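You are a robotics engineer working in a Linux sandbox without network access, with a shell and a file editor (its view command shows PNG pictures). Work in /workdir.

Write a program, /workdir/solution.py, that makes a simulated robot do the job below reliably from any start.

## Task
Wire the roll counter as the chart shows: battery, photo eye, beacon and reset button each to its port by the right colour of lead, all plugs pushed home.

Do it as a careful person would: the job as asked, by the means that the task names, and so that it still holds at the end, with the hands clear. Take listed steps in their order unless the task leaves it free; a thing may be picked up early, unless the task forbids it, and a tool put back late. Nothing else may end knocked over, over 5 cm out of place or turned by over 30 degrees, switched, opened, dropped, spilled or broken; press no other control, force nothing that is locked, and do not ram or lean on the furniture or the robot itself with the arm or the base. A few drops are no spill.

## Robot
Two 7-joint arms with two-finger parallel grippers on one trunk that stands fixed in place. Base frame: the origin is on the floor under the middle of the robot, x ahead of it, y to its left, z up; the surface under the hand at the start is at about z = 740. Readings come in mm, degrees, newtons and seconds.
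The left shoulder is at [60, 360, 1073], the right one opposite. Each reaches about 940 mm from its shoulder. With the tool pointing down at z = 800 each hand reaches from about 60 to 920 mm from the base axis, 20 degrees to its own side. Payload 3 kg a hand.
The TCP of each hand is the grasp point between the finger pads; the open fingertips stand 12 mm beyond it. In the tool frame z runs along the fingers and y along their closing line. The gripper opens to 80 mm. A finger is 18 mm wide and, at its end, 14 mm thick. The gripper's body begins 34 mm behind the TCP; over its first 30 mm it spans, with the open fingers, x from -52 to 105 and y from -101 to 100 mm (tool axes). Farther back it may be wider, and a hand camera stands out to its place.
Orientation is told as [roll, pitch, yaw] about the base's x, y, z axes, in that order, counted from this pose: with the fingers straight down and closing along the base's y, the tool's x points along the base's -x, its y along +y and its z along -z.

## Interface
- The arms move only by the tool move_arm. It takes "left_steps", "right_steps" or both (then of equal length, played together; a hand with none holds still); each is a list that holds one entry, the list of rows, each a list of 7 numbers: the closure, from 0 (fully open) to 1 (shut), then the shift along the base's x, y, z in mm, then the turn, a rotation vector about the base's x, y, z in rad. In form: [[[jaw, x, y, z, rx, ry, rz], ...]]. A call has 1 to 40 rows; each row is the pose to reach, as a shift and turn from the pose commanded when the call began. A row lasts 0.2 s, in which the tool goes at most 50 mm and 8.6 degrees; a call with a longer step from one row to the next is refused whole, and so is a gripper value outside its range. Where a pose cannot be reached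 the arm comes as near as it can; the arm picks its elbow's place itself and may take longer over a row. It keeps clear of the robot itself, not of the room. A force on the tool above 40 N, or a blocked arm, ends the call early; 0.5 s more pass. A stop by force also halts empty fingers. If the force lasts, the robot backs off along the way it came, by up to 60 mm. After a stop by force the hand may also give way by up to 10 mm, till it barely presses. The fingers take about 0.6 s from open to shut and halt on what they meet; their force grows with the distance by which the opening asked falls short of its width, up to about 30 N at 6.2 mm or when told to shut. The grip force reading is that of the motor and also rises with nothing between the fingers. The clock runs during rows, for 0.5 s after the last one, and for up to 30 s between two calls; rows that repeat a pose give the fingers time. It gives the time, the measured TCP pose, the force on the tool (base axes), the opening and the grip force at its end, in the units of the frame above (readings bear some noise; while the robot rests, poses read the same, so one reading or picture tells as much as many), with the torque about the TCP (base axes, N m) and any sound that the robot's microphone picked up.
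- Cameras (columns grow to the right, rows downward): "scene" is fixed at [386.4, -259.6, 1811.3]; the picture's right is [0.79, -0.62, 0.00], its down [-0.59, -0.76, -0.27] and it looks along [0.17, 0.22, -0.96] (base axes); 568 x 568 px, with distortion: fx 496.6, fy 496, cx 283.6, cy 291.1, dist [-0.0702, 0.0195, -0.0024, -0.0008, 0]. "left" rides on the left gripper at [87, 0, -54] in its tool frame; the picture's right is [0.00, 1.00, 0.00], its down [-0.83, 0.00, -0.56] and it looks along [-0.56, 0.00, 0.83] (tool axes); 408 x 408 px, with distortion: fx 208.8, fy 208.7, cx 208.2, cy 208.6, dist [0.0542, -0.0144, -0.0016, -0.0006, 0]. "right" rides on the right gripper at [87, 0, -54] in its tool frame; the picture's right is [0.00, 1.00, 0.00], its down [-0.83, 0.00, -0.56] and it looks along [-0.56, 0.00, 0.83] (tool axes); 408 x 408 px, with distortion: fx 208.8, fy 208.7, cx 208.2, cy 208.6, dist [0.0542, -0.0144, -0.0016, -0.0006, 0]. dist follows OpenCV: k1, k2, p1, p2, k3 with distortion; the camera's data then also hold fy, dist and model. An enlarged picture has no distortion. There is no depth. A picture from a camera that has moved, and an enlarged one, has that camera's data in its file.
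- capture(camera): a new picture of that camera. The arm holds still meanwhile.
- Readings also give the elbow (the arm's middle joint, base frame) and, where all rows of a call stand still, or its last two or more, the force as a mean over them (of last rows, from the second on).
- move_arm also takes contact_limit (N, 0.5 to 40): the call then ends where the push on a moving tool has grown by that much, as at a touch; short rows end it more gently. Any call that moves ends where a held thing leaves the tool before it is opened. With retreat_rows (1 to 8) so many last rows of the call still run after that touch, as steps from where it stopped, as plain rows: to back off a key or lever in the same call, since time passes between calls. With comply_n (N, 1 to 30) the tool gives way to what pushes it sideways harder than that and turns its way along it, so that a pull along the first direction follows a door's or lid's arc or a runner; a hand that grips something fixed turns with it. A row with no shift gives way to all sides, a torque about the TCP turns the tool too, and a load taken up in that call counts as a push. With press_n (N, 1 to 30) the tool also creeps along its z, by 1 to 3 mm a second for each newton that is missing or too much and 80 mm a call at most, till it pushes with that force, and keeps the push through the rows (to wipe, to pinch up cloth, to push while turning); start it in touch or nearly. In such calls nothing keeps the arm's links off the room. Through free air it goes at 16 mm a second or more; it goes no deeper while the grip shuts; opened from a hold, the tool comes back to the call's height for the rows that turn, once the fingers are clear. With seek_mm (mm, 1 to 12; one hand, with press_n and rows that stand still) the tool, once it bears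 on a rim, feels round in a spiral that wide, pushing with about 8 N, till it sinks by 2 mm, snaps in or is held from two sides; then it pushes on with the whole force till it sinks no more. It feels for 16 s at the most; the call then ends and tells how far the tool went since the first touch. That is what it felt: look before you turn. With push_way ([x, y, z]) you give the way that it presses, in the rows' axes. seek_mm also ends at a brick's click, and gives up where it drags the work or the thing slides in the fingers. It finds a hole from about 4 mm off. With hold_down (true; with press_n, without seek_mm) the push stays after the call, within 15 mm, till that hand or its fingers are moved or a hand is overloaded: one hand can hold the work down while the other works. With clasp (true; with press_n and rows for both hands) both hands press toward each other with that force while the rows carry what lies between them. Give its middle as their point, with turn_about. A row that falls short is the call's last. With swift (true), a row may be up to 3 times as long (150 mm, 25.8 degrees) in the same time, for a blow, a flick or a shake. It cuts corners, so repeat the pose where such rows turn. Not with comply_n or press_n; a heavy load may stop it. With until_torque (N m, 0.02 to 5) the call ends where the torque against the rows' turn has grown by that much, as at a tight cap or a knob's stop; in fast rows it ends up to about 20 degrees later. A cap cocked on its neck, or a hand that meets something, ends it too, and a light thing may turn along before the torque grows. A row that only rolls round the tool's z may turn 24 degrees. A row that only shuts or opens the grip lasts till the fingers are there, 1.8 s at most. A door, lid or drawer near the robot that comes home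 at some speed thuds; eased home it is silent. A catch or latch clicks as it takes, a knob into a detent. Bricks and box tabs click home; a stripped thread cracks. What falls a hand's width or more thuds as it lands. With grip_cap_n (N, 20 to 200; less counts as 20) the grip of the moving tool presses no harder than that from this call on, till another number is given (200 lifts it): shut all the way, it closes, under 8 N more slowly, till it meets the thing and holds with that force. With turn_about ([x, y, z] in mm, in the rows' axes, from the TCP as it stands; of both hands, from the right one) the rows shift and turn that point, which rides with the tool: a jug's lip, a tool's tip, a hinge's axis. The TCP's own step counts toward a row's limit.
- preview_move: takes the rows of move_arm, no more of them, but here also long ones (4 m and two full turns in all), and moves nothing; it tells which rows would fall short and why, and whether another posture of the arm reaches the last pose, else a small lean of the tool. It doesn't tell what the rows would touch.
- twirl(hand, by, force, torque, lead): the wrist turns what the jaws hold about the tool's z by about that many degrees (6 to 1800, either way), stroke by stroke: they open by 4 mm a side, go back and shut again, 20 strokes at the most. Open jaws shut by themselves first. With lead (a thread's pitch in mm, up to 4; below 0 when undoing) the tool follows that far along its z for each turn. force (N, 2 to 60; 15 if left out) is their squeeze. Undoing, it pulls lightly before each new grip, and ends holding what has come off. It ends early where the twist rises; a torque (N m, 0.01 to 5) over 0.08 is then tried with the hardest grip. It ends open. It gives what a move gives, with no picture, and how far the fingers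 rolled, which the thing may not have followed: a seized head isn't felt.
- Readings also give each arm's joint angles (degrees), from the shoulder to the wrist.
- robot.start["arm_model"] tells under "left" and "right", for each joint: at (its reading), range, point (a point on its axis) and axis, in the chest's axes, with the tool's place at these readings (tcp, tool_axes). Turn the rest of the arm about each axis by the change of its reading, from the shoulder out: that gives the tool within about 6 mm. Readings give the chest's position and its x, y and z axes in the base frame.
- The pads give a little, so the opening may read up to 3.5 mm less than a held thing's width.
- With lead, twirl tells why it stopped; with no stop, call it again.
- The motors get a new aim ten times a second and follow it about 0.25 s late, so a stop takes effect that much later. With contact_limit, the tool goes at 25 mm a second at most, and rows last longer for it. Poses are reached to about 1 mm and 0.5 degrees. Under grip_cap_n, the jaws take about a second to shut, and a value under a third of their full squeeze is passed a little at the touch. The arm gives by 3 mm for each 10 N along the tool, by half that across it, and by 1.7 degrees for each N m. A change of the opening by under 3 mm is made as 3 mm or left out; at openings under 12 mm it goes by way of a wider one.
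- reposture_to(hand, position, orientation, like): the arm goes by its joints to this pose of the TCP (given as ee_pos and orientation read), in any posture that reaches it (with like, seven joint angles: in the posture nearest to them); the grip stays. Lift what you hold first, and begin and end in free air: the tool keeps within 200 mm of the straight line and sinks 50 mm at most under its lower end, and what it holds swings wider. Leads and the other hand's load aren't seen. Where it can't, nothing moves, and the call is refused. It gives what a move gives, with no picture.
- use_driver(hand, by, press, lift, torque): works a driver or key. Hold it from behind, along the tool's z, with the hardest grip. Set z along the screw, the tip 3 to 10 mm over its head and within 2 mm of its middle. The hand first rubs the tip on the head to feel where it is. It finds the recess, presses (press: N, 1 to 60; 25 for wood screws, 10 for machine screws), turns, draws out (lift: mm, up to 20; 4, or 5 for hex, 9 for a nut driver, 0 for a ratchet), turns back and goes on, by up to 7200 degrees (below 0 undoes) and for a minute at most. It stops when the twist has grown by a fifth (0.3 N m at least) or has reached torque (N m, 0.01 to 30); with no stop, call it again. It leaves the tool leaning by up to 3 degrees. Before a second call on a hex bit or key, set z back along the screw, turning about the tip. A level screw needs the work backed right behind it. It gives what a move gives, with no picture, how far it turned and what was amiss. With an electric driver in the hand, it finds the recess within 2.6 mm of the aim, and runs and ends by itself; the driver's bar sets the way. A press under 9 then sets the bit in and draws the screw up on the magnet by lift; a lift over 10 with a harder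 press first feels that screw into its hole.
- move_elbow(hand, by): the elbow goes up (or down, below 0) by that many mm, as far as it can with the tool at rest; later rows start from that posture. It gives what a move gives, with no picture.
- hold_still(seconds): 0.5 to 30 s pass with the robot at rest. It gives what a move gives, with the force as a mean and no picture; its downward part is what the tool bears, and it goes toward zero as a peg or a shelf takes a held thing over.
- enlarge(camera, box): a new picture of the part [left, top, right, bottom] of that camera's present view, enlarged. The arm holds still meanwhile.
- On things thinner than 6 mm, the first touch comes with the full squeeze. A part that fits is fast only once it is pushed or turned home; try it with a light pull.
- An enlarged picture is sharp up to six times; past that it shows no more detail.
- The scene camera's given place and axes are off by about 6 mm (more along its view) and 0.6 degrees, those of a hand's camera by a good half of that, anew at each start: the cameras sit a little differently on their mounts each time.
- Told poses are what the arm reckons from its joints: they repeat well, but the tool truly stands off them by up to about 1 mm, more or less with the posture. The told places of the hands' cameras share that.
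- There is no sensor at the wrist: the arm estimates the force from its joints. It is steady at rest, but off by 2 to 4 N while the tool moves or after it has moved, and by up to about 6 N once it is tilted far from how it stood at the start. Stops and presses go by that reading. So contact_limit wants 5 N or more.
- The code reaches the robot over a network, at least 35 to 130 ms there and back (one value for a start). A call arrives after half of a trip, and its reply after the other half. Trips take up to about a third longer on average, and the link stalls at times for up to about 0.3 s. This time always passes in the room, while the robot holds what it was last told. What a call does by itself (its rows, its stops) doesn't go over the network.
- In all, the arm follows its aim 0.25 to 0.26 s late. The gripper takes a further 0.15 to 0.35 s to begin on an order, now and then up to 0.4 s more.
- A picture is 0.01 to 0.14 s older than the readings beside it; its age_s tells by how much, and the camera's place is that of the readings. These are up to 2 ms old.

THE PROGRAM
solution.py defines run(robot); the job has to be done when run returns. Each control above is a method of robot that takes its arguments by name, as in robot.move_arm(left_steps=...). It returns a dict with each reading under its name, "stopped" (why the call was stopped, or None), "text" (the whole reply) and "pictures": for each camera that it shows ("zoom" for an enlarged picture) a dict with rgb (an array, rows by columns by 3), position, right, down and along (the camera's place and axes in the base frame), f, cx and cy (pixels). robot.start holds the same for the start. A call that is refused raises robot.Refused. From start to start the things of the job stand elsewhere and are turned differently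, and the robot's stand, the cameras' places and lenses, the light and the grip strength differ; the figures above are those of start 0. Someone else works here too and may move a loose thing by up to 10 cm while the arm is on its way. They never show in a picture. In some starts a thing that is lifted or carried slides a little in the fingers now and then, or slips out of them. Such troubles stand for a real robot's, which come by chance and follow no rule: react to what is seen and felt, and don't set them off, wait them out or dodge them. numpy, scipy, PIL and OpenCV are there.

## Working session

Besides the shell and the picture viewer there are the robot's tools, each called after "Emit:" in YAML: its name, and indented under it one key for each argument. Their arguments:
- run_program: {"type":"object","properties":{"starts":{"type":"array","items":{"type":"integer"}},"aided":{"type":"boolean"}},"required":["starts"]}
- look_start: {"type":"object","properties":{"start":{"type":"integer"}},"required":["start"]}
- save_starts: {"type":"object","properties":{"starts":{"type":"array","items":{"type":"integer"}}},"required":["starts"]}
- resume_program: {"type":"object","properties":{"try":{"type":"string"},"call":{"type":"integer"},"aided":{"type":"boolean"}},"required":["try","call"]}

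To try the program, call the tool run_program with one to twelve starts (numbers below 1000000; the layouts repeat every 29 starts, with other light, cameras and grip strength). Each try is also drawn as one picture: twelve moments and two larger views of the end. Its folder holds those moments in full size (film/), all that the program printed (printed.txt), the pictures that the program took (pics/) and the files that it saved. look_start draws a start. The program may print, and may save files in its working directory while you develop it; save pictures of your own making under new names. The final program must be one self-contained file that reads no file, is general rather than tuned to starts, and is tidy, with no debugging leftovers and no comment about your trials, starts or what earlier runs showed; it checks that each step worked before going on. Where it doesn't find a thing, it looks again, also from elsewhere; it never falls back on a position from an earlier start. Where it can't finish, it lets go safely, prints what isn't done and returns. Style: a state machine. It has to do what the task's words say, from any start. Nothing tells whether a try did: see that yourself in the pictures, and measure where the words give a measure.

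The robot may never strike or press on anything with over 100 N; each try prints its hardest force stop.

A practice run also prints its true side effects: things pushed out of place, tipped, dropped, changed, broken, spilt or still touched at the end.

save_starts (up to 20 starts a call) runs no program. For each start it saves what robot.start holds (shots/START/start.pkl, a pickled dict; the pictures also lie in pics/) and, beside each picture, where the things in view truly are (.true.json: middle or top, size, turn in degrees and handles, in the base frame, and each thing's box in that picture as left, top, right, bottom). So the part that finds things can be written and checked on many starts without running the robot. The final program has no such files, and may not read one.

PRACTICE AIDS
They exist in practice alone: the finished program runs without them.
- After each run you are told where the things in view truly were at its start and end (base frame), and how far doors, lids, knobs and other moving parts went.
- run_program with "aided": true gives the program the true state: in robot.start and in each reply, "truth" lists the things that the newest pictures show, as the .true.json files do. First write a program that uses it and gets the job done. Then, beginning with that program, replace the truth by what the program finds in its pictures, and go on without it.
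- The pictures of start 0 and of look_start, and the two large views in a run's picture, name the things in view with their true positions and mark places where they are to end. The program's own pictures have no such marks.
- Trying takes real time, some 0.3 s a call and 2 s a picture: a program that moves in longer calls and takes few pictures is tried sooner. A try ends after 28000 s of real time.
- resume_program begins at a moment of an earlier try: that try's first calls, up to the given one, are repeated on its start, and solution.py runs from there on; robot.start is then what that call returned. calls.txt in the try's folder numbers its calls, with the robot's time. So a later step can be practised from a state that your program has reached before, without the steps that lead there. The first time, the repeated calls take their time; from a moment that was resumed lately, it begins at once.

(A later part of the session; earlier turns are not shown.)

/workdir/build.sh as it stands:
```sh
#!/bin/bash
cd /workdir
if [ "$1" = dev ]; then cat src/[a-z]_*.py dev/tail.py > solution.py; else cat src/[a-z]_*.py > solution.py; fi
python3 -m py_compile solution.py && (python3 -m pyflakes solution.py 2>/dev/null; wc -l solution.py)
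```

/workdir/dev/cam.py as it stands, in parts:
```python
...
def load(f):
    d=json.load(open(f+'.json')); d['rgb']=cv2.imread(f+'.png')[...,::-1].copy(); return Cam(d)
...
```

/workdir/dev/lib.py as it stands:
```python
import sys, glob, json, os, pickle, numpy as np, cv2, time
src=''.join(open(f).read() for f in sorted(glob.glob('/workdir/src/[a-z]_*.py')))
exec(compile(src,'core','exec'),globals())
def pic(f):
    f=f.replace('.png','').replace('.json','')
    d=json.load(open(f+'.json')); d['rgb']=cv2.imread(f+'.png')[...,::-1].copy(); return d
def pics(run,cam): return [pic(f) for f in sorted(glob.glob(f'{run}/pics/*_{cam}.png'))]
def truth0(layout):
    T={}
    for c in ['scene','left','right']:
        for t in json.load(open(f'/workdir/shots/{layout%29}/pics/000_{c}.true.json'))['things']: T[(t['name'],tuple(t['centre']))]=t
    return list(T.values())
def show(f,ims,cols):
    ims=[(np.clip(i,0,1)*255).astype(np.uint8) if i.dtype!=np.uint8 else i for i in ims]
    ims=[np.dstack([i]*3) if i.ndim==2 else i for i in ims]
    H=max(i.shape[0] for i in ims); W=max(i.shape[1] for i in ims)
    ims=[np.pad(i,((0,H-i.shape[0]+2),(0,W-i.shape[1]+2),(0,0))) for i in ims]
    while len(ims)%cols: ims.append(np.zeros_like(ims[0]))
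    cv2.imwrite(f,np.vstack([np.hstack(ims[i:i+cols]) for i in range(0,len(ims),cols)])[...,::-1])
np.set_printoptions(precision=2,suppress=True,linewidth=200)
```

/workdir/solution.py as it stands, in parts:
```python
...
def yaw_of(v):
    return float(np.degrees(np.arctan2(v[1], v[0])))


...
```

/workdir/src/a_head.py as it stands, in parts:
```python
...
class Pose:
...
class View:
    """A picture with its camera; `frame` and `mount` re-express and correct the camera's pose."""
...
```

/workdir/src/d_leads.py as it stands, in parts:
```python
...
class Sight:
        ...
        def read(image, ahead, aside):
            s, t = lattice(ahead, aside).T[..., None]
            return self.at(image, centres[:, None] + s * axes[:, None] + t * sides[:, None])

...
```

View /workdir/runs/009_start37/film.png

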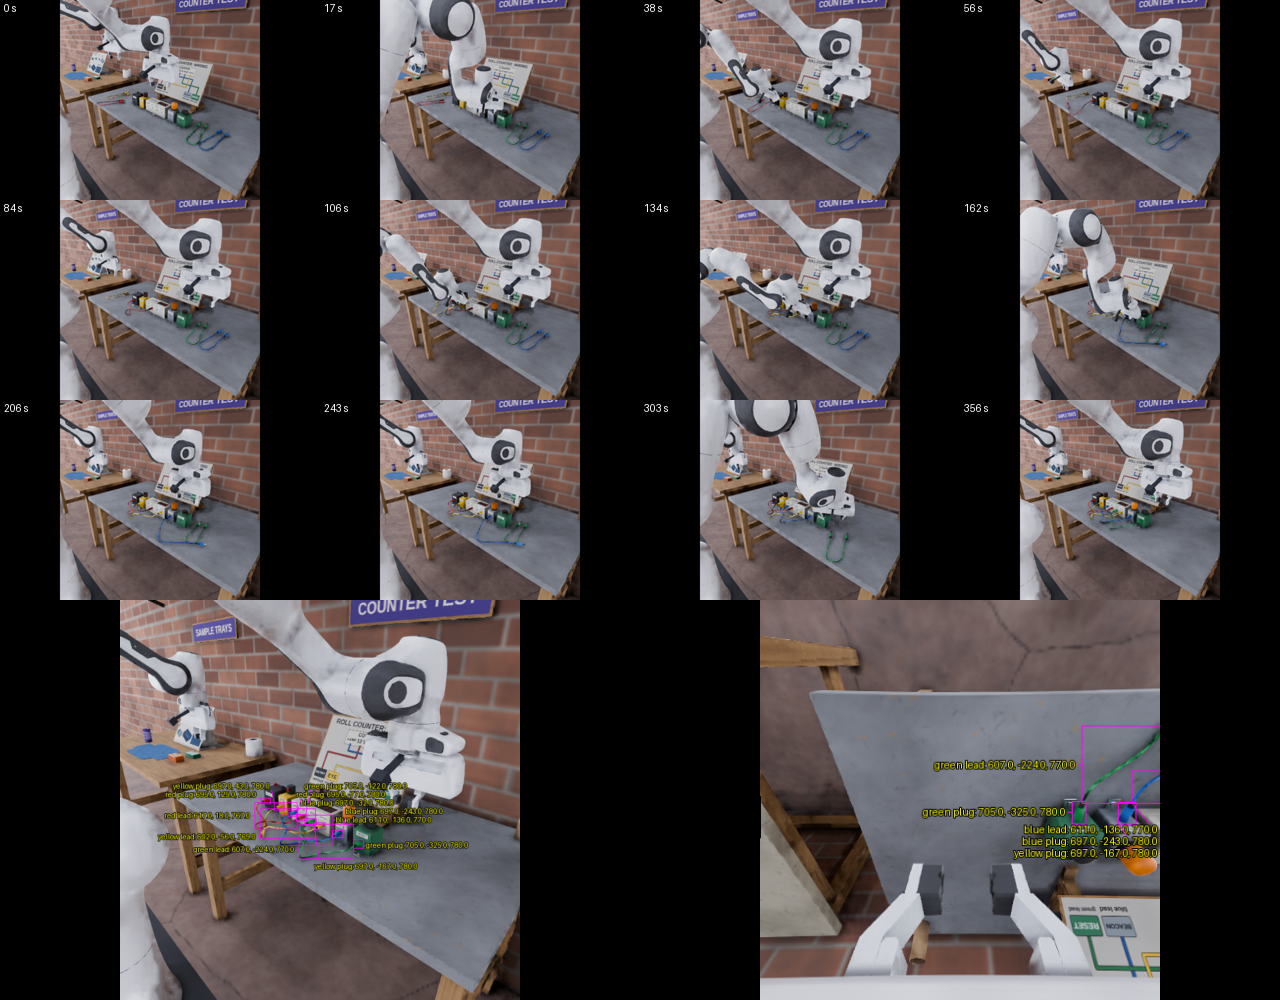

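```bash
cd /workdir; cat > dev/lg.sh <<'EOF'
#!/bin/bash
# lg.sh run from_call to_call
awk -v a=$2 -v b=$3 '{ if ($1 ~ /^[0-9]+$/) n=$1; if (n>=a && n<=b) print }' runs/$1/log.txt | grep -v "capture\|enlarge\|^choose" | sed "s/the commanded pose is now the measured one//; s/{'contact_limit': \([0-9]*\)}/CL\1/; s/{'press_n.*}//; s/stopped in row//; s/([a-z]* hand)//; s/approached as far as the arm can//; s/  */ /g" | cut -c1-${4:-210}
EOF
chmod +x dev/lg.sh; dev/lg.sh 009_start37 116 135; echo ...; dev/lg.sh 009_start37 165 190; echo; echo ==== 32; dev/lg.sh 009_start32 116 140
```

```text
 116 t164.7 r 3r [ -22. -144.7 149.8 22.6 -0.2] F [-0.1, -1.2, -1.6] w 23.8 g 0.0 
check_plug blue beacon t164.7 truth (-16 -145 40 y0 t90) (-62 -413 7 y-49 t90)
 117 t166.1 r 4r [ 49.8 -142.6 180.4 -0.1 0.3] F [-0.9, -0.5, 0.0] w 23.8 g 0.1 
 gap blue beacon 1.5
survey blue LAMP t166.1 truth (-16 -145 40 y0 t90) (-62 -413 7 y-49 t90)
 119 t168.2 r 6r [-110. -329.6 248.8 0.3 -0.1] F [0.0, -0.6, -0.1] w 80.0 g 0.0 
drag_lead blue LAMP t168.2 truth (-16 -145 40 y0 t90) (-62 -413 7 y-49 t90)
 123 t173.5 r 12r [ -48.6 -418.9 31.8 -0.2 -57.6] F [-0.5, 0.3, -0.2] w 22.3 g 0.1 
 124 t174.8 r 1r [ -48.2 -419. 25.2 -0.1 -57.5] F [-0.8, -0.8, 0.3] w 22.3 g 0.7 CL8 1 : the force on the tool changed by as much as was asked; the commanded pose now lies on the row's line, as far along as the
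 125 t175.6 r 1r [ -48.9 -419.9 26.2 -0.1 -57.6] F [-0.6, -1.3, -0.1] w 22.3 g 0.0 
 126 t176.9 r 2r [ -48.4 -418.9 26.4 -0.1 -57.6] F [-0.4, -1.0, 0.1] w 0.0 g 22.7 
 127 t178.3 r 2r [ -48.4 -418.9 26.3 -0.1 -57.6] F [-0.4, -1.0, 0.0] w 18.0 g 0.1 
 128 t179.5 r 3r [ -48.6 -420.1 149. -0.1 -57.6] F [0.1, -1.2, -0.5] w 18.0 g 0.1 
survey blue LAMP t179.5 truth (-16 -145 40 y0 t90) (-63 -413 7 y-51 t90)
 129 t181.7 r 8r [-110.5 -329.5 250.1 0.2 0.1] F [-0.4, -0.5, 0.0] w 79.8 g 0.1 
drag_lead blue LAMP t181.7 truth (-16 -145 40 y0 t90) (-63 -413 7 y-51 t90)
 133 t186.3 r 9r [ -52.7 -424.3 32.2 -0.1 -34.9] F [-0.6, -0.8, 0.7] w 21.5 g 0.0 
 134 t187.7 r 1r [ -52.9 -424.4 12.5 -0. -34.8] F [-0.8, -0.3, 0.4] w 21.5 g 0.1 CL8 
 135 t189.0 r 2r [ -53.1 -424.6 12.5 -0. -34.9] F [-0.8, -0.5, 0.3] w 12.8 g 30.0 
...
 165 t230.3 r 6r [-110.3 -330. 249.7 0.1 0.1] F [-0.9, -1.3, 0.0] w 79.5 g 0.0 
drag_lead blue LAMP t230.3 truth (-16 -145 40 y0 t90) (-72 -403 7 y-58 t90)
 169 t235.4 r 12r [ -65.5 -407.7 33.2 -0.4 -58.6] F [-0.2, 0.0, 1.6] w 22.3 g 0.0 
 170 t236.8 r 1r [ -66.2 -408.5 12.3 0.1 -58.6] F [-0.5, -0.7, 3.1] w 22.3 g 0.3 CL8 
 171 t238.2 r 2r [ -66.4 -408.5 12.2 -0. -58.5] F [-2.6, -1.9, 3.2] w 12.8 g 29.7 
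 172 t239.2 r 2r [ -66.5 -408.1 12.2 -0. -58.6] F [-0.7, -0.7, 0.8] w 21.8 g 0.9 1 : the force on the tool passed its limit at 40 N (the readings are from after the stop); 
 173 t240.5 r 4r [ -66. -408.2 150.3 -0. -58.5] F [-0.7, -1.4, -0.1] w 18.0 g 0.1 
survey blue LAMP t240.5 truth (-16 -145 40 y0 t90) (-72 -402 7 y-57 t90)
 174 t242.7 r 8r [-109.8 -329.9 250. -0. 0.1] F [-0.9, -1.4, 0.7] w 79.8 g 0.1 
drag_lead blue LAMP t242.7 truth (-16 -145 40 y0 t90) (-72 -402 7 y-57 t90)
 178 t248.2 r 11r [-116.1 -327.3 32.5 -0.2 -50.4] F [-1.0, -0.4, 0.4] w 22.0 g 0.0 
 179 t249.6 r 1r [-115.3 -328.2 12.5 0.3 -50.4] F [-0.7, -1.1, 2.4] w 22.0 g 0.2 CL8 
 180 t251.0 r 2r [-115.4 -328. 12.4 0.3 -50.4] F [-1.1, -1.1, 3.5] w 3.2 g 30.5 
 181 t253.4 r 9r [-169.7 -219.9 26.5 -0.2 -53.7] F [-0.8, -2.0, -0.1] w 3.2 g 29.5 
 182 t254.4 r 1r [-170.6 -220.5 15.4 0.2 -54.5] F [-0.6, -1.4, 0.7] w 3.2 g 29.8 CL8 
 183 t255.8 r 2r [-170.2 -220.3 15.8 0.1 -54.5] F [-0.4, -0.9, 0.3] w 18.3 g 0.1 
 184 t257.0 r 3r [-170.1 -219.8 149. 0.2 -54.5] F [-0.4, -1.4, 0.2] w 18.3 g 0.1 
survey blue LAMP t257.0 truth (-16 -145 40 y0 t90) (-128 -294 7 y-61 t90)
 185 t259.2 r 8r [-110.2 -330.6 251.1 -0.3 0.4] F [-1.4, -0.8, 0.3] w 80.0 g 0.1 
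pick blue LAMP t259.2 truth (-16 -145 40 y0 t90) (-128 -294 7 y-61 t90)
 plug [-127. -292.5 7. ] -61
 189 t262.8 r 9r [-131.2 -285.4 135.3 25.3 -61.1] F [0.2, -2.5, 0.2] w 80.0 g 0.0 

==== 32
 117 t172.4 r 10r [ -93.4 -578.9 32.9 -0. -36.6] F [-1.1, -1.0, 1.6] w 22.1 g 0.2 
 118 t173.9 r 1r [ -93.3 -577.7 11.3 -0. -36.6] F [-2.1, 0.3, 2.1] w 22.1 g 0.1 CL8 
 119 t175.3 r 2r [ -93.1 -578.2 11.9 -0. -36.5] F [-1.2, -0.2, 0.4] w 3.3 g 37.1 
 120 t177.6 r 8r [-200. -579.4 27.1 0.1 -52. ] F [-0.9, -0.8, 0.7] w 3.3 g 37.2 
 121 t178.7 r 1r [-200.4 -579.8 15.8 0.1 -52. ] F [-0.6, -1.4, 1.5] w 3.3 g 37.1 CL8 
 122 t180.1 r 2r [-200.6 -580.4 15.4 -0. -52. ] F [-0.7, -0.5, 1.0] w 18.3 g 0.1 
 123 t181.4 r 3r [-200.4 -580.7 149.3 0.1 -52.1] F [-1.8, -0.6, -0.8] w 18.3 g 0.1 
survey blue beacon t181.4 truth (-47 -471 7 y33 t88) (-4 -570 6 y17 t90)
 124 t183.4 r 7r [-109.7 -330.2 250.2 -0.2 0. ] F [-1.3, -2.5, -0.2] w 80.0 g 0.0 
drag_lead blue beacon t183.4 truth (-47 -471 7 y33 t88) (-4 -570 6 y17 t90)
 128 t188.4 r 10r [-192.9 -532.7 31.9 -0.3 23.5] F [-1.2, -1.1, 0.3] w 22.3 g 0.0 
 129 t189.8 r 1r [-193.5 -532.8 12.2 0.4 23.4] F [-0.1, -2.2, 0.8] w 22.3 g 0.1 CL8 
 130 t191.3 r 2r [-193.6 -532.9 12.2 0.4 23.4] F [-0.1, -2.4, 0.7] w 3.1 g 37.4 
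 131 t194.5 r 12r [-169.9 -339.7 27.3 -0.1 -36.4] F [0.4, -1.7, -0.2] w 3.0 g 36.8 
 132 t195.6 r 1r [-170. -339.9 16.6 -0.1 -35.8] F [-0.4, -1.2, 2.4] w 3.0 g 36.8 CL8 
 133 t197.0 r 2r [-170. -339.9 16.5 -0.1 -35.8] F [-0.4, -1.2, 2.2] w 18.0 g 0.0 
 134 t198.3 r 3r [-170.3 -341. 149.1 -0.1 -35.9] F [-2.7, 0.5, -2.0] w 18.0 g 0.0 
survey blue beacon t198.3 truth (-42 -435 6 y-29 t88) (-125 -522 6 y-51 t90)
 135 t199.9 r 5r [-109.6 -330. 250.6 -0. 0.1] F [-0.7, -2.3, 1.1] w 79.6 g 0.2 
drag_lead blue beacon t199.9 truth (-42 -435 6 y-29 t88) (-125 -522 6 y-51 t90)
 139 t205.0 r 7r [-192.3 -330.4 31.8 -0. 11.2] F [0.0, -1.4, 0.3] w 22.3 g 0.1 
 140 t206.4 r 1r [-191. -332.2 12. -0. 11.1] F [-1.2, -1.9, 2.8] w 22.3 g 0.0 CL8 
```

```bash
cd /workdir; grep -v "^   " runs/009_start32/log.txt | grep "^survey blue" | cut -c1-150; echo ==== 29; grep -v "^   " runs/009_start29/log.txt | grep "^survey\|^insert" | cut -c1-150; echo === 35;  grep -v "^   " runs/009_start35/log.txt | grep "^survey\|^insert" | cut -c1-150; grep -h "40 N\|force" runs/009_start3[25]/log.txt | cut -c1-250
```

```text
survey blue beacon t146.9 truth (195 -322 6 y33 t90) (220 -359 6 y33 t90)
survey blue beacon t165.4 truth (28 -423 7 y53 t87) (88 -494 6 y40 t90)
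survey blue beacon t181.4 truth (-47 -471 7 y33 t88) (-4 -570 6 y17 t90)
survey blue beacon t198.3 truth (-42 -435 6 y-29 t88) (-125 -522 6 y-51 t90)
survey blue beacon t212.6 truth (-44 -432 6 y-28 t88) (-128 -518 6 y-43 t90)
survey blue beacon t226.6 truth (-47 -429 6 y-27 t89) (-128 -518 6 y-45 t90)
survey blue beacon t240.8 truth (-48 -428 6 y-27 t89) (-134 -512 6 y-41 t90)
survey blue beacon t255.3 truth (-50 -423 6 y-25 t89) (-135 -512 6 y-41 t90)
survey blue beacon t268.4 truth (-54 -419 6 y-23 t89) (-136 -511 6 y-41 t90)
survey blue beacon t280.1 truth (-54 -418 6 y-28 t88) (-136 -511 6 y-41 t90)
==== 29
survey red battery t19.5 truth (139 299 7 y5 t90) (143 255 7 y5 t90)
survey red battery t37.2 truth (-46 406 7 y-46 t90) (-75 369 7 y-38 t90)
insert red battery t49.8 truth (-27 385 7 y32 t90) (-50 225 40 y-1 t91)
survey red 12 V t64.3 truth (-27 386 7 y33 t90) (-15 227 41 y-1 t87)
survey red 12 V t79.9 truth (-146 428 7 y78 t90) (-15 226 41 y-1 t88)
insert red 12 V t95.2 truth (-49 23 40 y1 t90) (-15 226 40 y1 t89)
survey yellow photo eye t105.8 truth (141 395 7 y-19 t90) (117 363 7 y-16 t90)
insert yellow photo eye t121.3 truth (-53 335 7 y41 t90) (-53 142 41 y0 t91)
survey yellow SENSOR t131.1 truth (-53 335 7 y43 t90) (-14 144 40 y0 t90)
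survey yellow SENSOR t145.6 truth (-205 140 -226 y84 t5) (-14 144 40 y0 t90)
survey yellow SENSOR t156.8 truth (-178 204 -216 y74 t7) (-14 144 40 y0 t90)
survey yellow SENSOR t169.6 truth (-181 174 -220 y70 t5) (-14 144 40 y0 t90)
survey yellow SENSOR t182.8 truth (-181 174 -220 y70 t5) (-14 144 40 y0 t90)
survey yellow SENSOR t196.2 truth (-181 174 -220 y70 t5) (-14 144 40 y0 t90)
survey yellow SENSOR t209.8 truth (-181 174 -220 y70 t5) (-14 144 40 y0 t90)
survey yellow SENSOR t221.0 truth (-181 174 -220 y70 t5) (-14 144 40 y0 t90)
survey yellow SENSOR t233.8 truth (-181 174 -220 y70 t5) (-14 144 40 y0 t90)
survey blue beacon t248.6 truth (28 -404 6 y-4 t90) (25 -448 6 y-4 t90)
insert blue beacon t263.4 truth (-55 -143 40 y0 t90) (-71 -351 6 y-48 t90)
survey blue LAMP t273.4 truth (-16 -143 39 y0 t90) (-71 -351 6 y-50 t90)
insert blue LAMP t288.7 truth (-16 -143 39 y0 t90) (-55 68 40 y-1 t90)
survey green reset button t298.4 truth (126 -304 6 y-22 t90) (109 -345 6 y-22 t90)
survey green reset button t316.9 truth (-47 -319 6 y17 t90) (-31 -357 6 y13 t90)
insert green reset button t328.3 truth (-71 -225 40 y0 t90) (-31 -349 6 y-17 t90)
survey green RESET t340.2 truth (-15 -225 39 y0 t89) (-32 -349 6 y-24 t90)
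survey green RESET t354.2 truth (-15 -225 39 y0 t90) (-111 -383 6 y-59 t90)
insert green RESET t368.6 truth (-15 -225 39 y0 t90) (-69 -23 39 y-1 t90)
=== 35
survey red battery t21.2 truth (207 293 7 y21 t90) (222 253 7 y21 t90)
survey red battery t39.4 truth (-45 505 7 y3 t90) (-40 386 7 y-37 t90)
survey red battery t55.7 truth (-56 521 7 y-32 t90) (-104 437 7 y-56 t90)
insert red battery t70.0 truth (-90 412 7 y60 t90) (-50 226 41 y0 t90)
survey red 12 V t84.6 truth (-90 412 7 y60 t90) (-16 227 41 y-2 t88)
insert red 12 V t100.0 truth (-50 23 40 y0 t90) (-16 227 40 y-1 t89)
survey yellow photo eye t109.3 truth (112 473 7 y10 t90) (119 428 7 y7 t90)
insert yellow photo eye t126.3 truth (-79 349 7 y50 t90) (-55 143 41 y0 t90)
survey yellow SENSOR t136.3 truth (-79 349 7 y52 t90) (-15 144 40 y0 t90)
insert yellow SENSOR t152.1 truth (-54 -67 40 y0 t91) (-15 144 40 y0 t90)
survey blue beacon t166.9 truth (175 -424 7 y12 t90) (184 -467 7 y12 t90)
insert blue beacon t183.0 truth (-55 -144 37 y1 t91) (-64 -400 7 y-54 t88)
survey blue beacon t195.8 truth (-15 -147 40 y1 t90) (-65 -399 7 y-54 t90)
survey blue beacon t223.5 truth (-16 -147 40 y1 t90) (-141 -378 7 y-67 t90)
survey blue beacon t256.4 truth (-16 -147 39 y0 t91) (-139 -377 7 y-65 t90)
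survey blue beacon t289.0 truth (-16 -147 39 y0 t92) (-139 -377 7 y-64 t90)
insert blue beacon t314.5 truth (-15 -146 37 y-1 t98) (-53 -143 44 y1 t91)
survey blue beacon t335.2 truth (-15 -147 39 y0 t92) (-140 -370 7 y-62 t90)
survey blue beacon t353.6 truth (-15 -147 39 y0 t92) (-140 -370 7 y-62 t90)
survey blue beacon t387.2 truth (-16 -147 39 y0 t92) (-140 -370 7 y-61 t90)
   40 t53.7 l 1r [-102.9  317.8   12.1   -0.2   13.7] F [-1.8, -2.2, 2.8] w 22.1 g 0.0 {'contact_limit': 8} stopped in row 1 (left hand): the force on the tool passed its limit at 40 N (the readings are from after the stop); the commanded pose is now
   142 t214.5 r 1r [-153.  -291.9   13.5    0.3  -47.4] F [2.1, 2.8, -0.3] w 22.0 g 0.1 {'contact_limit': 8} stopped in row 1 (right hand): the force on the tool passed its limit at 40 N (the readings are from after the stop); the commanded pose is n
   168 t253.8 r 1r [-144.2 -367.3   15.9   24.9  -67.4] F [2.3, -1.0, 1.3] w 12.8 g 31.8 {'contact_limit': 8} stopped in row 1 (right hand): the force on the tool changed by as much as was asked; the commanded pose now lies on the row's line, as far 
   213 t316.6 r 1r [ -49.  -139.3   47.6   24.     0.5] F [-4.4, -2.4, 5.4] w 12.8 g 32.2  stopped in row 1 (right hand): the force on the tool passed its limit at 42 N (the readings are from after the stop); the commanded pose is now the measured on
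```

```bash
cd /workdir; dev/lg.sh 009_start32 192 215 150; echo ==== 29; dev/lg.sh 009_start29 103 116 150; echo === 35; dev/lg.sh 009_start35 124 138 330; grep -h "gap" runs/009*/log.txt | awk '{printf "%s ", $NF}'; grep -h "press_n" runs/009*/log.txt | sed 's/.*measured one//' | cut -c1-100
```

```text
drag_lead blue beacon t269.9 truth (-54 -419 6 y-23 t89) (-136 -511 6 y-41 t90)
 194 t274.3 r 8r [ -40. -426.4 32. 0.3 -29.7] F [-1.0, -2.3, 1.7] w 21.9 g 0.1 
 195 t275.8 r 1r [ -41. -426.4 11.2 -0.3 -29.6] F [0.1, -1.7, 2.2] w 21.9 g 0.1 CL8 
 196 t277.2 r 2r [ -41.1 -426.3 11.3 -0.3 -29.6] F [-0.1, -1.9, 2.3] w 12.8 g 37.4 
 197 t278.6 r 2r [ -41.2 -426.3 11.2 -0.3 -29.6] F [0.0, -1.7, 2.2] w 17.8 g 0.0 
 198 t280.1 r 4r [ -40.7 -425.9 150.1 -0.1 -29.6] F [-0.1, -2.6, -0.5] w 17.8 g 0.0 
survey blue beacon t280.1 truth (-54 -418 6 y-28 t88) (-136 -511 6 y-41 t90)
 199 t281.7 r 4r [-109.9 -330.4 250.6 0.1 -0.2] F [-1.7, -2.2, 0.4] w 80.0 g 0.1 
drag_lead blue beacon t281.7 truth (-54 -418 6 y-28 t88) (-136 -511 6 y-41 t90)
 203 t285.9 r 7r [-193.6 -335. 31.7 -0.2 -17.7] F [-0.1, -1.6, 0.2] w 22.1 g 0.1 
 204 t287.3 r 1r [-192.9 -334.9 12.4 -0.2 -17.6] F [-0.8, -0.1, 1.8] w 22.1 g 0.1 CL8 
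 205 t288.7 r 2r [-192.6 -335. 11.4 -0. -17.6] F [-0.7, 0.2, -0.3] w 3.1 g 37.1 
 206 t289.9 r 3r [-199.7 -339.9 27.4 0.1 -14.9] F [-1.4, -2.2, -0.2] w 3.1 g 36.3 
 207 t291.0 r 1r [-200. -339.9 15.7 0.1 -14.9] F [-1.3, -1.6, 3.2] w 3.1 g 37.2 CL8 
 208 t292.3 r 2r [-200. -339.9 15.7 0.1 -14.4] F [-1.2, -1.8, 2.8] w 18.1 g 0.0 
 209 t293.5 r 3r [-200.4 -340.1 150.1 -0.1 -14.4] F [0.1, -0.9, -0.3] w 18.1 g 0.1 
survey green reset button t293.5 truth (103 -334 6 y3 t90) (-57 -531 6 y-85 t90)
 210 t294.9 r 4r [-110. -329.4 251. -0.1 -0.4] F [-1.5, -1.1, -0.8] w 79.5 g 0.1 
drag_lead green reset button t294.9 truth (103 -334 6 y3 t90) (-57 -531 6 y-85 t90)
 214 t301.0 r 9r [ -93.6 -329.1 30.7 0.1 32.7] F [-1.7, -1.8, 0.7] w 22.3 g 0.1 
 215 t302.4 r 1r [ -93.6 -327.9 13.4 0.1 32.6] F [-0.8, -0.8, 2.4] w 22.3 g 0.1 CL8 
==== 29
 103 t145.6 l 3r [-200.2 299.2 149.8 0.1 -5.6] F [0.3, -1.3, -0.7] w 18.5 g 0.0 
survey yellow SENSOR t145.6 truth (-205 140 -226 y84 t5) (-14 144 40 y0 t90)
 104 t147.1 l 4r [-109.8 331.1 250.4 -0.1 0.2] F [-0.6, 0.0, 0.3] w 79.4 g 0.1 
 107 t149.6 l 4r [ 50. 399.7 229.2 4.8 0. ] F [-1.2, -1.0, 0.2] w 79.4 g 0.0 
 109 t153.0 l 8r [-129.1 121. 250.5 0.3 0. ] F [-0.1, 0.2, -1.3] w 79.4 g 0.1 
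 112 t156.8 l 9r [107.5 341.9 232.7 -12.8 -34. ] F [-0.4, 1.0, 0.6] w 79.4 g 0.1 left hand out of reach, : row 8 (row 8: the arm is stretched; short b
survey yellow SENSOR t156.8 truth (-178 204 -216 y74 t7) (-14 144 40 y0 t90)
 114 t160.3 l 5r [-110.6 328.2 250.1 -0.2 -0.2] F [1.3, -1.0, 1.3] w 79.4 g 0.0 
=== 35
 124 t191.8 r 5r [ -22.9 -145. 49.4 23.8 0.1] F [-0.7, 1.1, 1.9] w 12.8 g 31.9 5 : it sank and bears again, or is held from two sides; the right tool went since the first touch: [14.2, -2.1, 2.1] heard: snap
 125 t193.1 r 2r [ -22.9 -145. 49.5 23.8 0.1] F [0.9, 1.2, 1.8] w 23.8 g 0.0 
 126 t194.3 r 3r [ -22.5 -144.9 149.5 23.8 0.1] F [0.1, 1.9, 1.2] w 23.8 g 0.0 
check_plug blue beacon t194.3 truth (-15 -147 40 y1 t90) (-65 -399 7 y-54 t90)
 127 t195.8 r 4r [ 49.9 -142.7 180.1 -0.1 0. ] F [-0.3, 1.5, 0.6] w 23.8 g 0.0 
 gap blue beacon None
survey blue beacon t195.8 truth (-15 -147 40 y1 t90) (-65 -399 7 y-54 t90)
 129 t198.0 r 6r [-110.3 -330.3 249.8 0.2 0.1] F [0.0, 1.4, -0.9] w 80.0 g 0.2 
 132 t200.6 r 4r [ 50.3 -400.1 230. 4.5 -0.1] F [-0.6, 3.1, 1.7] w 80.0 g 0.0 
 134 t203.3 r 8r [-130.1 -119.9 250. 0.7 -0.4] F [0.4, 0.4, -1.0] w 80.0 g 0.0 
 137 t207.2 r 9r [ 98.3 -332.2 234.1 -12.5 32.9] F [1.8, 1.8, 0.2] w 80.0 g 0.0 right hand out of reach, : row 8 (row 8: the arm is stretched; short by 28.0 mm and 3.0 degrees)
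0.25 -1.0 0.5 -0.0 0.75 -0.0 -0.25 1.0 -0.75 1.0 -0.5 1.75 -0.25 1.0 -1.25 1.25 -1.25 None 0.75 -0.0 0.75 1.5 1.5 -1.0 1.5 -0.75  the left tool went since the first touch: [7.8, 1.1, 2.6] heard: snap
 the left tool went since the first touch: [7.4, 0.4, 0.5] heard: snap
 the left tool went since the first touch: [10.0, 0.1, 0.5] heard: snap
 the right tool went since the first touch: [9.5, 0.2, 0.4] heard: snap
 the right tool went since the first touch: [10.1, 0.1, 0.8] heard: snap
 the right tool went since the first touch: [18.6, 0.1, -0.2] heard: snap
 the right tool went since the first touch: [18.2, -0.5, 0.2] heard: snap
 the left tool went since the first touch: [7.6, 0.1, 0.7] heard: snap
 the left tool went since the first touch: [7.2, 0.0, 0.5] heard: snap
 the left tool went since the first touch: [9.9, -0.1, 0.1] heard: snap
 the left tool went since the first touch: [10.1, 0.4, 0.4] heard: snap
 the right tool went since the first touch: [19.2, 0.5, -0.2] heard: snap
 the right tool went since the first touch: [18.9, 0.3, -0.3] heard: snap
 the left tool went since the first touch: [7.4, 1.3, 1.6] heard: snap
 the left tool went since the first touch: [7.2, -0.1, 0.5] heard: snap
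 the left tool went since the first touch: [10.3, 0.0, 0.0] heard: snap
 the left tool went since the first touch: [9.9, -0.2, 0.3] heard: snap
 the right tool went since the first touch: [14.2, -2.1, 2.1] heard: snap
 the right tool went since the first touch: [18.4, -3.5, 9.5]
 the left tool went since the first touch: [7.7, 0.3, -0.1] heard: snap
 the left tool went since the first touch: [7.5, 0.1, 0.0] heard: snap
 the left tool went since the first touch: [10.6, 0.3, -0.1] heard: snap
 the left tool went since the first touch: [9.6, -0.1, 0.2] heard: snap
 the right tool went since the first touch: [11.1, 0.1, 0.3] heard: snap
 the right tool went since the first touch: [9.5, -0.3, 0.2] heard: snap
 the right tool went since the first touch: [20.0, -0.2, 0.5] heard: snap
 the right tool went since the first touch: [19.2, -0.7, 0.1] heard: snap
```

```bash
cd /workdir; ls runs/009_start32/pics | grep png | tr '\n' ' ' | cut -c1-1500; python3 - <<'EOF'
import pickle,glob
for s in (29,32,35,37):
    L=pickle.load(open(f'/workdir/runs/009_start{s}/log.pkl','rb'))
    print(s,[(e['n'],e['state'][:3]) for e in L if e['call']=='enlarge'][:12])
EOF
```

```text
000_left.png 000_right.png 000_scene.png 005_left.png 007_left.png 009_left.png 013_right.png 016_right.png 018_right.png 022_left.png 023_zoom.png 026_zoom.png 033_zoom.png 041_zoom.png 044_left.png 045_zoom.png 058_left.png 059_zoom.png 063_zoom.png 070_zoom.png 078_zoom.png 081_left.png 082_zoom.png 085_zoom.png 092_zoom.png 100_zoom.png 103_left.png 104_zoom.png 107_zoom.png 114_zoom.png 122_zoom.png 126_right.png 127_zoom.png 139_right.png 140_zoom.png 152_right.png 153_zoom.png 164_right.png 165_zoom.png 176_right.png 177_zoom.png 189_right.png 190_zoom.png 201_right.png 202_zoom.png 213_right.png 214_zoom.png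 225_right.png 226_zoom.png 234_right.png 235_zoom.png 246_right.png 247_zoom.png 258_right.png 259_zoom.png 262_zoom.png 268_zoom.png 276_zoom.png 278_right.png 279_zoom.png 282_zoom.png 288_zoom.png 295_zoom.png 
29 [(19, 'sur'), (30, 'sur'), (33, 'pic'), (38, 'ins'), (45, 'che'), (48, 'sur'), (59, 'sur'), (62, 'pic'), (67, 'ins'), (74, 'che'), (77, 'sur'), (80, 'pic')]
32 [(19, 'sur'), (22, 'pic'), (27, 'ins'), (34, 'che'), (37, 'sur'), (49, 'sur'), (52, 'pic'), (57, 'ins'), (64, 'che'), (67, 'sur'), (70, 'pic'), (75, 'ins')]
35 [(19, 'sur'), (30, 'sur'), (41, 'sur'), (44, 'pic'), (49, 'ins'), (56, 'che'), (59, 'sur'), (62, 'pic'), (67, 'ins'), (73, 'che'), (76, 'sur'), (79, 'pic')]
37 [(19, 'sur'), (22, 'pic'), (27, 'ins'), (34, 'che'), (37, 'sur'), (48, 'sur'), (51, 'pic'), (56, 'ins'), (63, 'che'), (66, 'sur'), (69, 'pic'), (74, 'ins')]
```

```bash
cd /workdir; cat >> dev/lib.py <<'EOF'
def entries(run):
    """log entries of picture calls, with 'file' and a corrected View maker"""
    L=[e for e in pickle.load(open(f'/workdir/runs/{run}/log.pkl','rb')) if e['call'] in('capture','enlarge')]
    F=[f for f in sorted(glob.glob(f'/workdir/runs/{run}/pics/*.png'),key=lambda f:int(os.path.basename(f).split('_')[0])) if not os.path.basename(f).startswith('000')]
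    for e,f in zip(L,F): e['file']=f
    return L[:len(F)]
def eview(e):
    a=e['arms'][e['hand']]; return View(pic(e['file']),Pose(a[0],a[1]),Pose(a[2],a[3]))
def upright(e,size=400):
    im=cv2.resize(pic(e['file'])['rgb'][::-1,::-1].copy(),(size,size),interpolation=cv2.INTER_CUBIC)
    cv2.putText(im,f"{e['file'].split('/')[-3][9:]} {e['n']} {e['state'][:6]} {e['lead']}",(4,16),0,.5,(255,255,0),1); return im
EOF
python3 - <<'EOF'
exec(open('dev/lib.py').read())
E=entries('009_start32'); S=[e for e in E if e['call']=='enlarge' and e['state']=='survey' and e['lead'] in('blue','green')]
ims=[upright(e) for e in S[:5]+S[9:13]]
E=entries('009_start35'); ims+=[upright(e) for e in E if e['state']=='check_plug' and e['lead']=='blue']
E=entries('009_start29'); ims+=[upright(e) for e in E if e['state']=='survey' and e['socket']=='SENSOR'][1:3]
show('view/m1.png',ims,4)
EOF
```

```text
(no output)
```

View /workdir/view/m1.png

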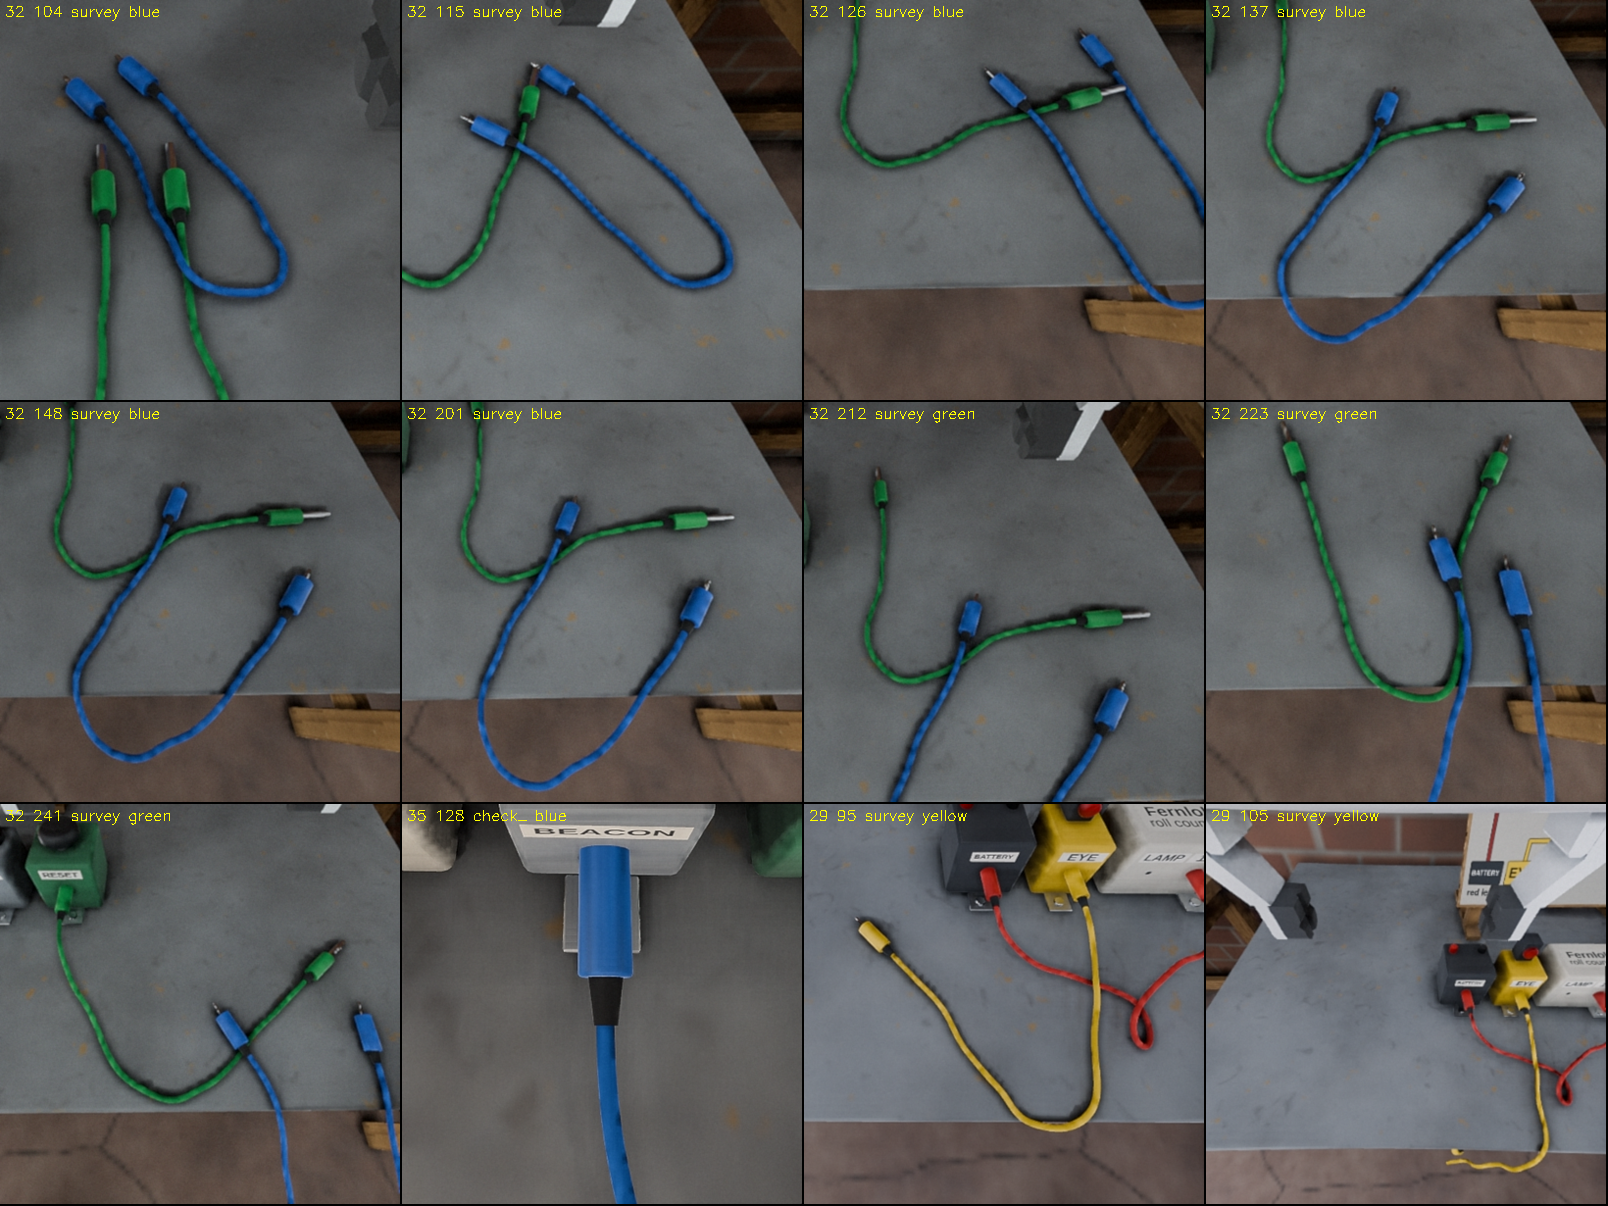

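```bash
cd /workdir
python3 - <<'EOF'
exec(open('dev/lib.py').read())
for s in (29,32,35,37):
    L=pickle.load(open(f'/workdir/runs/009_start{s}/log.pkl','rb'))
    for h,a in L[-1]['arms'].items():
        print(s,h,a[0],'yaw %.2f'%yaw_of(a[1][:,0]),'mount',a[2],Rotation.from_matrix(a[3]).as_rotvec(degrees=True))
CAL=pickle.load(open('dev/cal.pkl','rb'))
for (s,h),a in CAL.items(): print(s,h,a[0],'yaw %.2f'%yaw_of(a[1][:,0]),'mount',a[2],Rotation.from_matrix(a[3]).as_rotvec(degrees=True))
EOF
dev/lg.sh 009_start35 116 125 130
```

```text
29 left [709.48  -0.67 740.37] yaw 0.09 mount [-1.12  1.58  3.95] [-0.33 -0.29 -0.28]
29 right [711.2    0.14 740.66] yaw -0.27 mount [-2.35  3.15  4.98] [ 0.15 -0.14  0.31]
32 left [708.78   1.03 740.2 ] yaw 0.03 mount [-2.81  2.35 -1.84] [-0.47  0.29 -0.35]
32 right [709.81  -2.1  740.79] yaw -0.35 mount [ 2.94 -0.16 -8.52] [ 0.17 -0.23  0.53]
35 left [710.27  49.46 740.28] yaw -0.01 mount [-0.31 -0.82 -3.32] [-0.11 -0.27 -0.25]
35 right [707.6   53.78 739.5 ] yaw 0.85 mount [ 1.84 -2.16  1.95] [-0.    0.5  -0.66]
37 left [711.72 -98.9  740.13] yaw 0.30 mount [-2.16  3.27 -4.66] [-0.08  0.19 -0.29]
37 right [710.39 -98.18 740.06] yaw 0.07 mount [-0.16  0.37 -2.75] [ 0.01 -0.07  0.04]
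29 left [709.61  -0.37 740.36] yaw 0.09 mount [-0.71  2.4   3.83] [-0.13 -0.29 -0.29]
29 right [710.37   0.89 739.35] yaw -0.07 mount [-2.13  2.08  5.41] [ 0.23 -0.02  0.2 ]
30 left [ 711.1  -100.32  739.87] yaw 0.18 mount [-3.29 -1.36 -1.53] [-0.11 -0.13  0.03]
30 right [708.68 -99.3  739.64] yaw -0.02 mount [-0.12 -0.67 -4.52] [-0.05  0.16  0.19]
31 left [708.24 100.61 740.66] yaw -0.02 mount [-0.17 -2.39  7.83] [-0.27 -0.33 -0.37]
31 right [709.8  100.29 739.94] yaw 0.03 mount [ 0.34  0.82 -6.03] [-0.11  0.18  0.11]
32 left [709.44   1.31 739.73] yaw 0.30 mount [-2.51  2.34 -1.21] [-0.36  0.2  -0.42]
32 right [708.77  -1.13 739.87] yaw 0.03 mount [ 2.38 -0.57 -7.82] [0.15 0.06 0.29]
33 left [709.62 -48.32 739.9 ] yaw 0.20 mount [1.09 0.92 0.86] [-0.31  0.1  -0.21]
33 right [709.84 -51.06 739.94] yaw -0.17 mount [ 1.66 -0.35  1.35] [0.08 0.04 0.11]
34 left [711.02  -0.05 740.23] yaw 0.13 mount [-1.82 -2.86  0.68] [ 0.04 -0.03 -0.04]
34 right [709.55   0.34 739.98] yaw -0.14 mount [-0.31  6.74 -2.52] [-0.13 -0.01 -0.02]
35 left [710.71  50.65 740.29] yaw 0.42 mount [-0.73 -2.05 -4.43] [-0.27  0.11 -0.49]
35 right [708.58  53.29 738.69] yaw 0.21 mount [ 3.58 -2.76  1.27] [ 0.2  -0.05 -0.21]
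36 left [710.49  -0.88 741.03] yaw 0.03 mount [-1.13  1.   -1.98] [-0.31 -0.02  0.07]
36 right [708.18   1.5  739.32] yaw 0.37 mount [ 0.51 -1.65  4.56] [0.01 0.19 0.09]
37 left [710.99 -99.57 740.03] yaw 0.01 mount [-2.17  3.06 -4.8 ] [-0.13  0.07 -0.16]
37 right [710.14 -98.69 740.03] yaw 0.18 mount [-0.83  0.09 -2.95] [-0.09 -0.05 -0.05]
38 left [709.47  -0.42 739.91] yaw 0.46 mount [-1.17 -0.64  6.71] [ 0.05  0.42 -0.32]
38 right [710.61   0.33 739.71] yaw -0.17 mount [ 3.03 -1.47 -3.09] [ 0.23  0.07 -0.1 ]
39 left [710.47   0.31 739.21] yaw 0.06 mount [-0.07 -1.16  5.3 ] [ 0.27 -0.03  0.34]
39 right [709.21  -0.61 739.14] yaw 0.07 mount [-3.57 -1.78 -1.51] [ 0.08 -0.09 -0.04]
40 left [760.41  51.79 740.36] yaw 0.01 mount [ 1.41 -2.24  2.5 ] [ 0.06  0.01 -0.08]
40 right [759.49  50.25 740.08] yaw 0.09 mount [-0.52  1.34 -5.35] [-0.16  0.1  -0.09]
 117 t174.0 r 5r [ 168. -423.4 34.9 25.4 11.8] F [-0.2, 1.3, 0.7] w 32.5 g 0.0 
 118 t175.4 r 1r [ 167.6 -423.7 16.9 25.4 11.7] F [-1.7, -0.7, 3.6] w 32.5 g 0.0 CL8 
 119 t176.8 r 2r [ 167.5 -423.5 16.9 25. 11.4] F [-1.1, -0.4, 4.3] w 12.5 g 32.0 
carry blue beacon t176.8 truth (174 -423 7 y12 t90) (184 -467 7 y12 t90)
 120 t183.0 r 27r [ -62.8 -142.8 46. 25.1 0.2] F [1.2, 2.2, 3.0] w 12.8 g 32.6 
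insert blue beacon t183.0 truth (-55 -144 37 y1 t91) (-64 -400 7 y-54 t88)
 inhand truth (-55 -144 37 y1 t91) (-64 -400 7 y-54 t88) tcp [ -62.8 -142.8 46. 25.1 0.2]
 122 t184.1 r 2r [ -41.6 -143.7 48.5 25. -0.5] F [-0.2, 0.6, 1.7] w 12.8 g 32.4 
 123 t185.0 r 1r [ -42.7 -142. 47.4 25.2 0.4] F [0.6, 2.2, 1.1] w 12.8 g 32.2 
 124 t191.8 r 5r [ -22.9 -145. 49.4 23.8 0.1] F [-0.7, 1.1, 1.9] w 12.8 g 31.9 5 : it sank and bears again, or is held from two si
 125 t193.1 r 2r [ -22.9 -145. 49.5 23.8 0.1] F [0.9, 1.2, 1.8] w 23.8 g 0.0 
```

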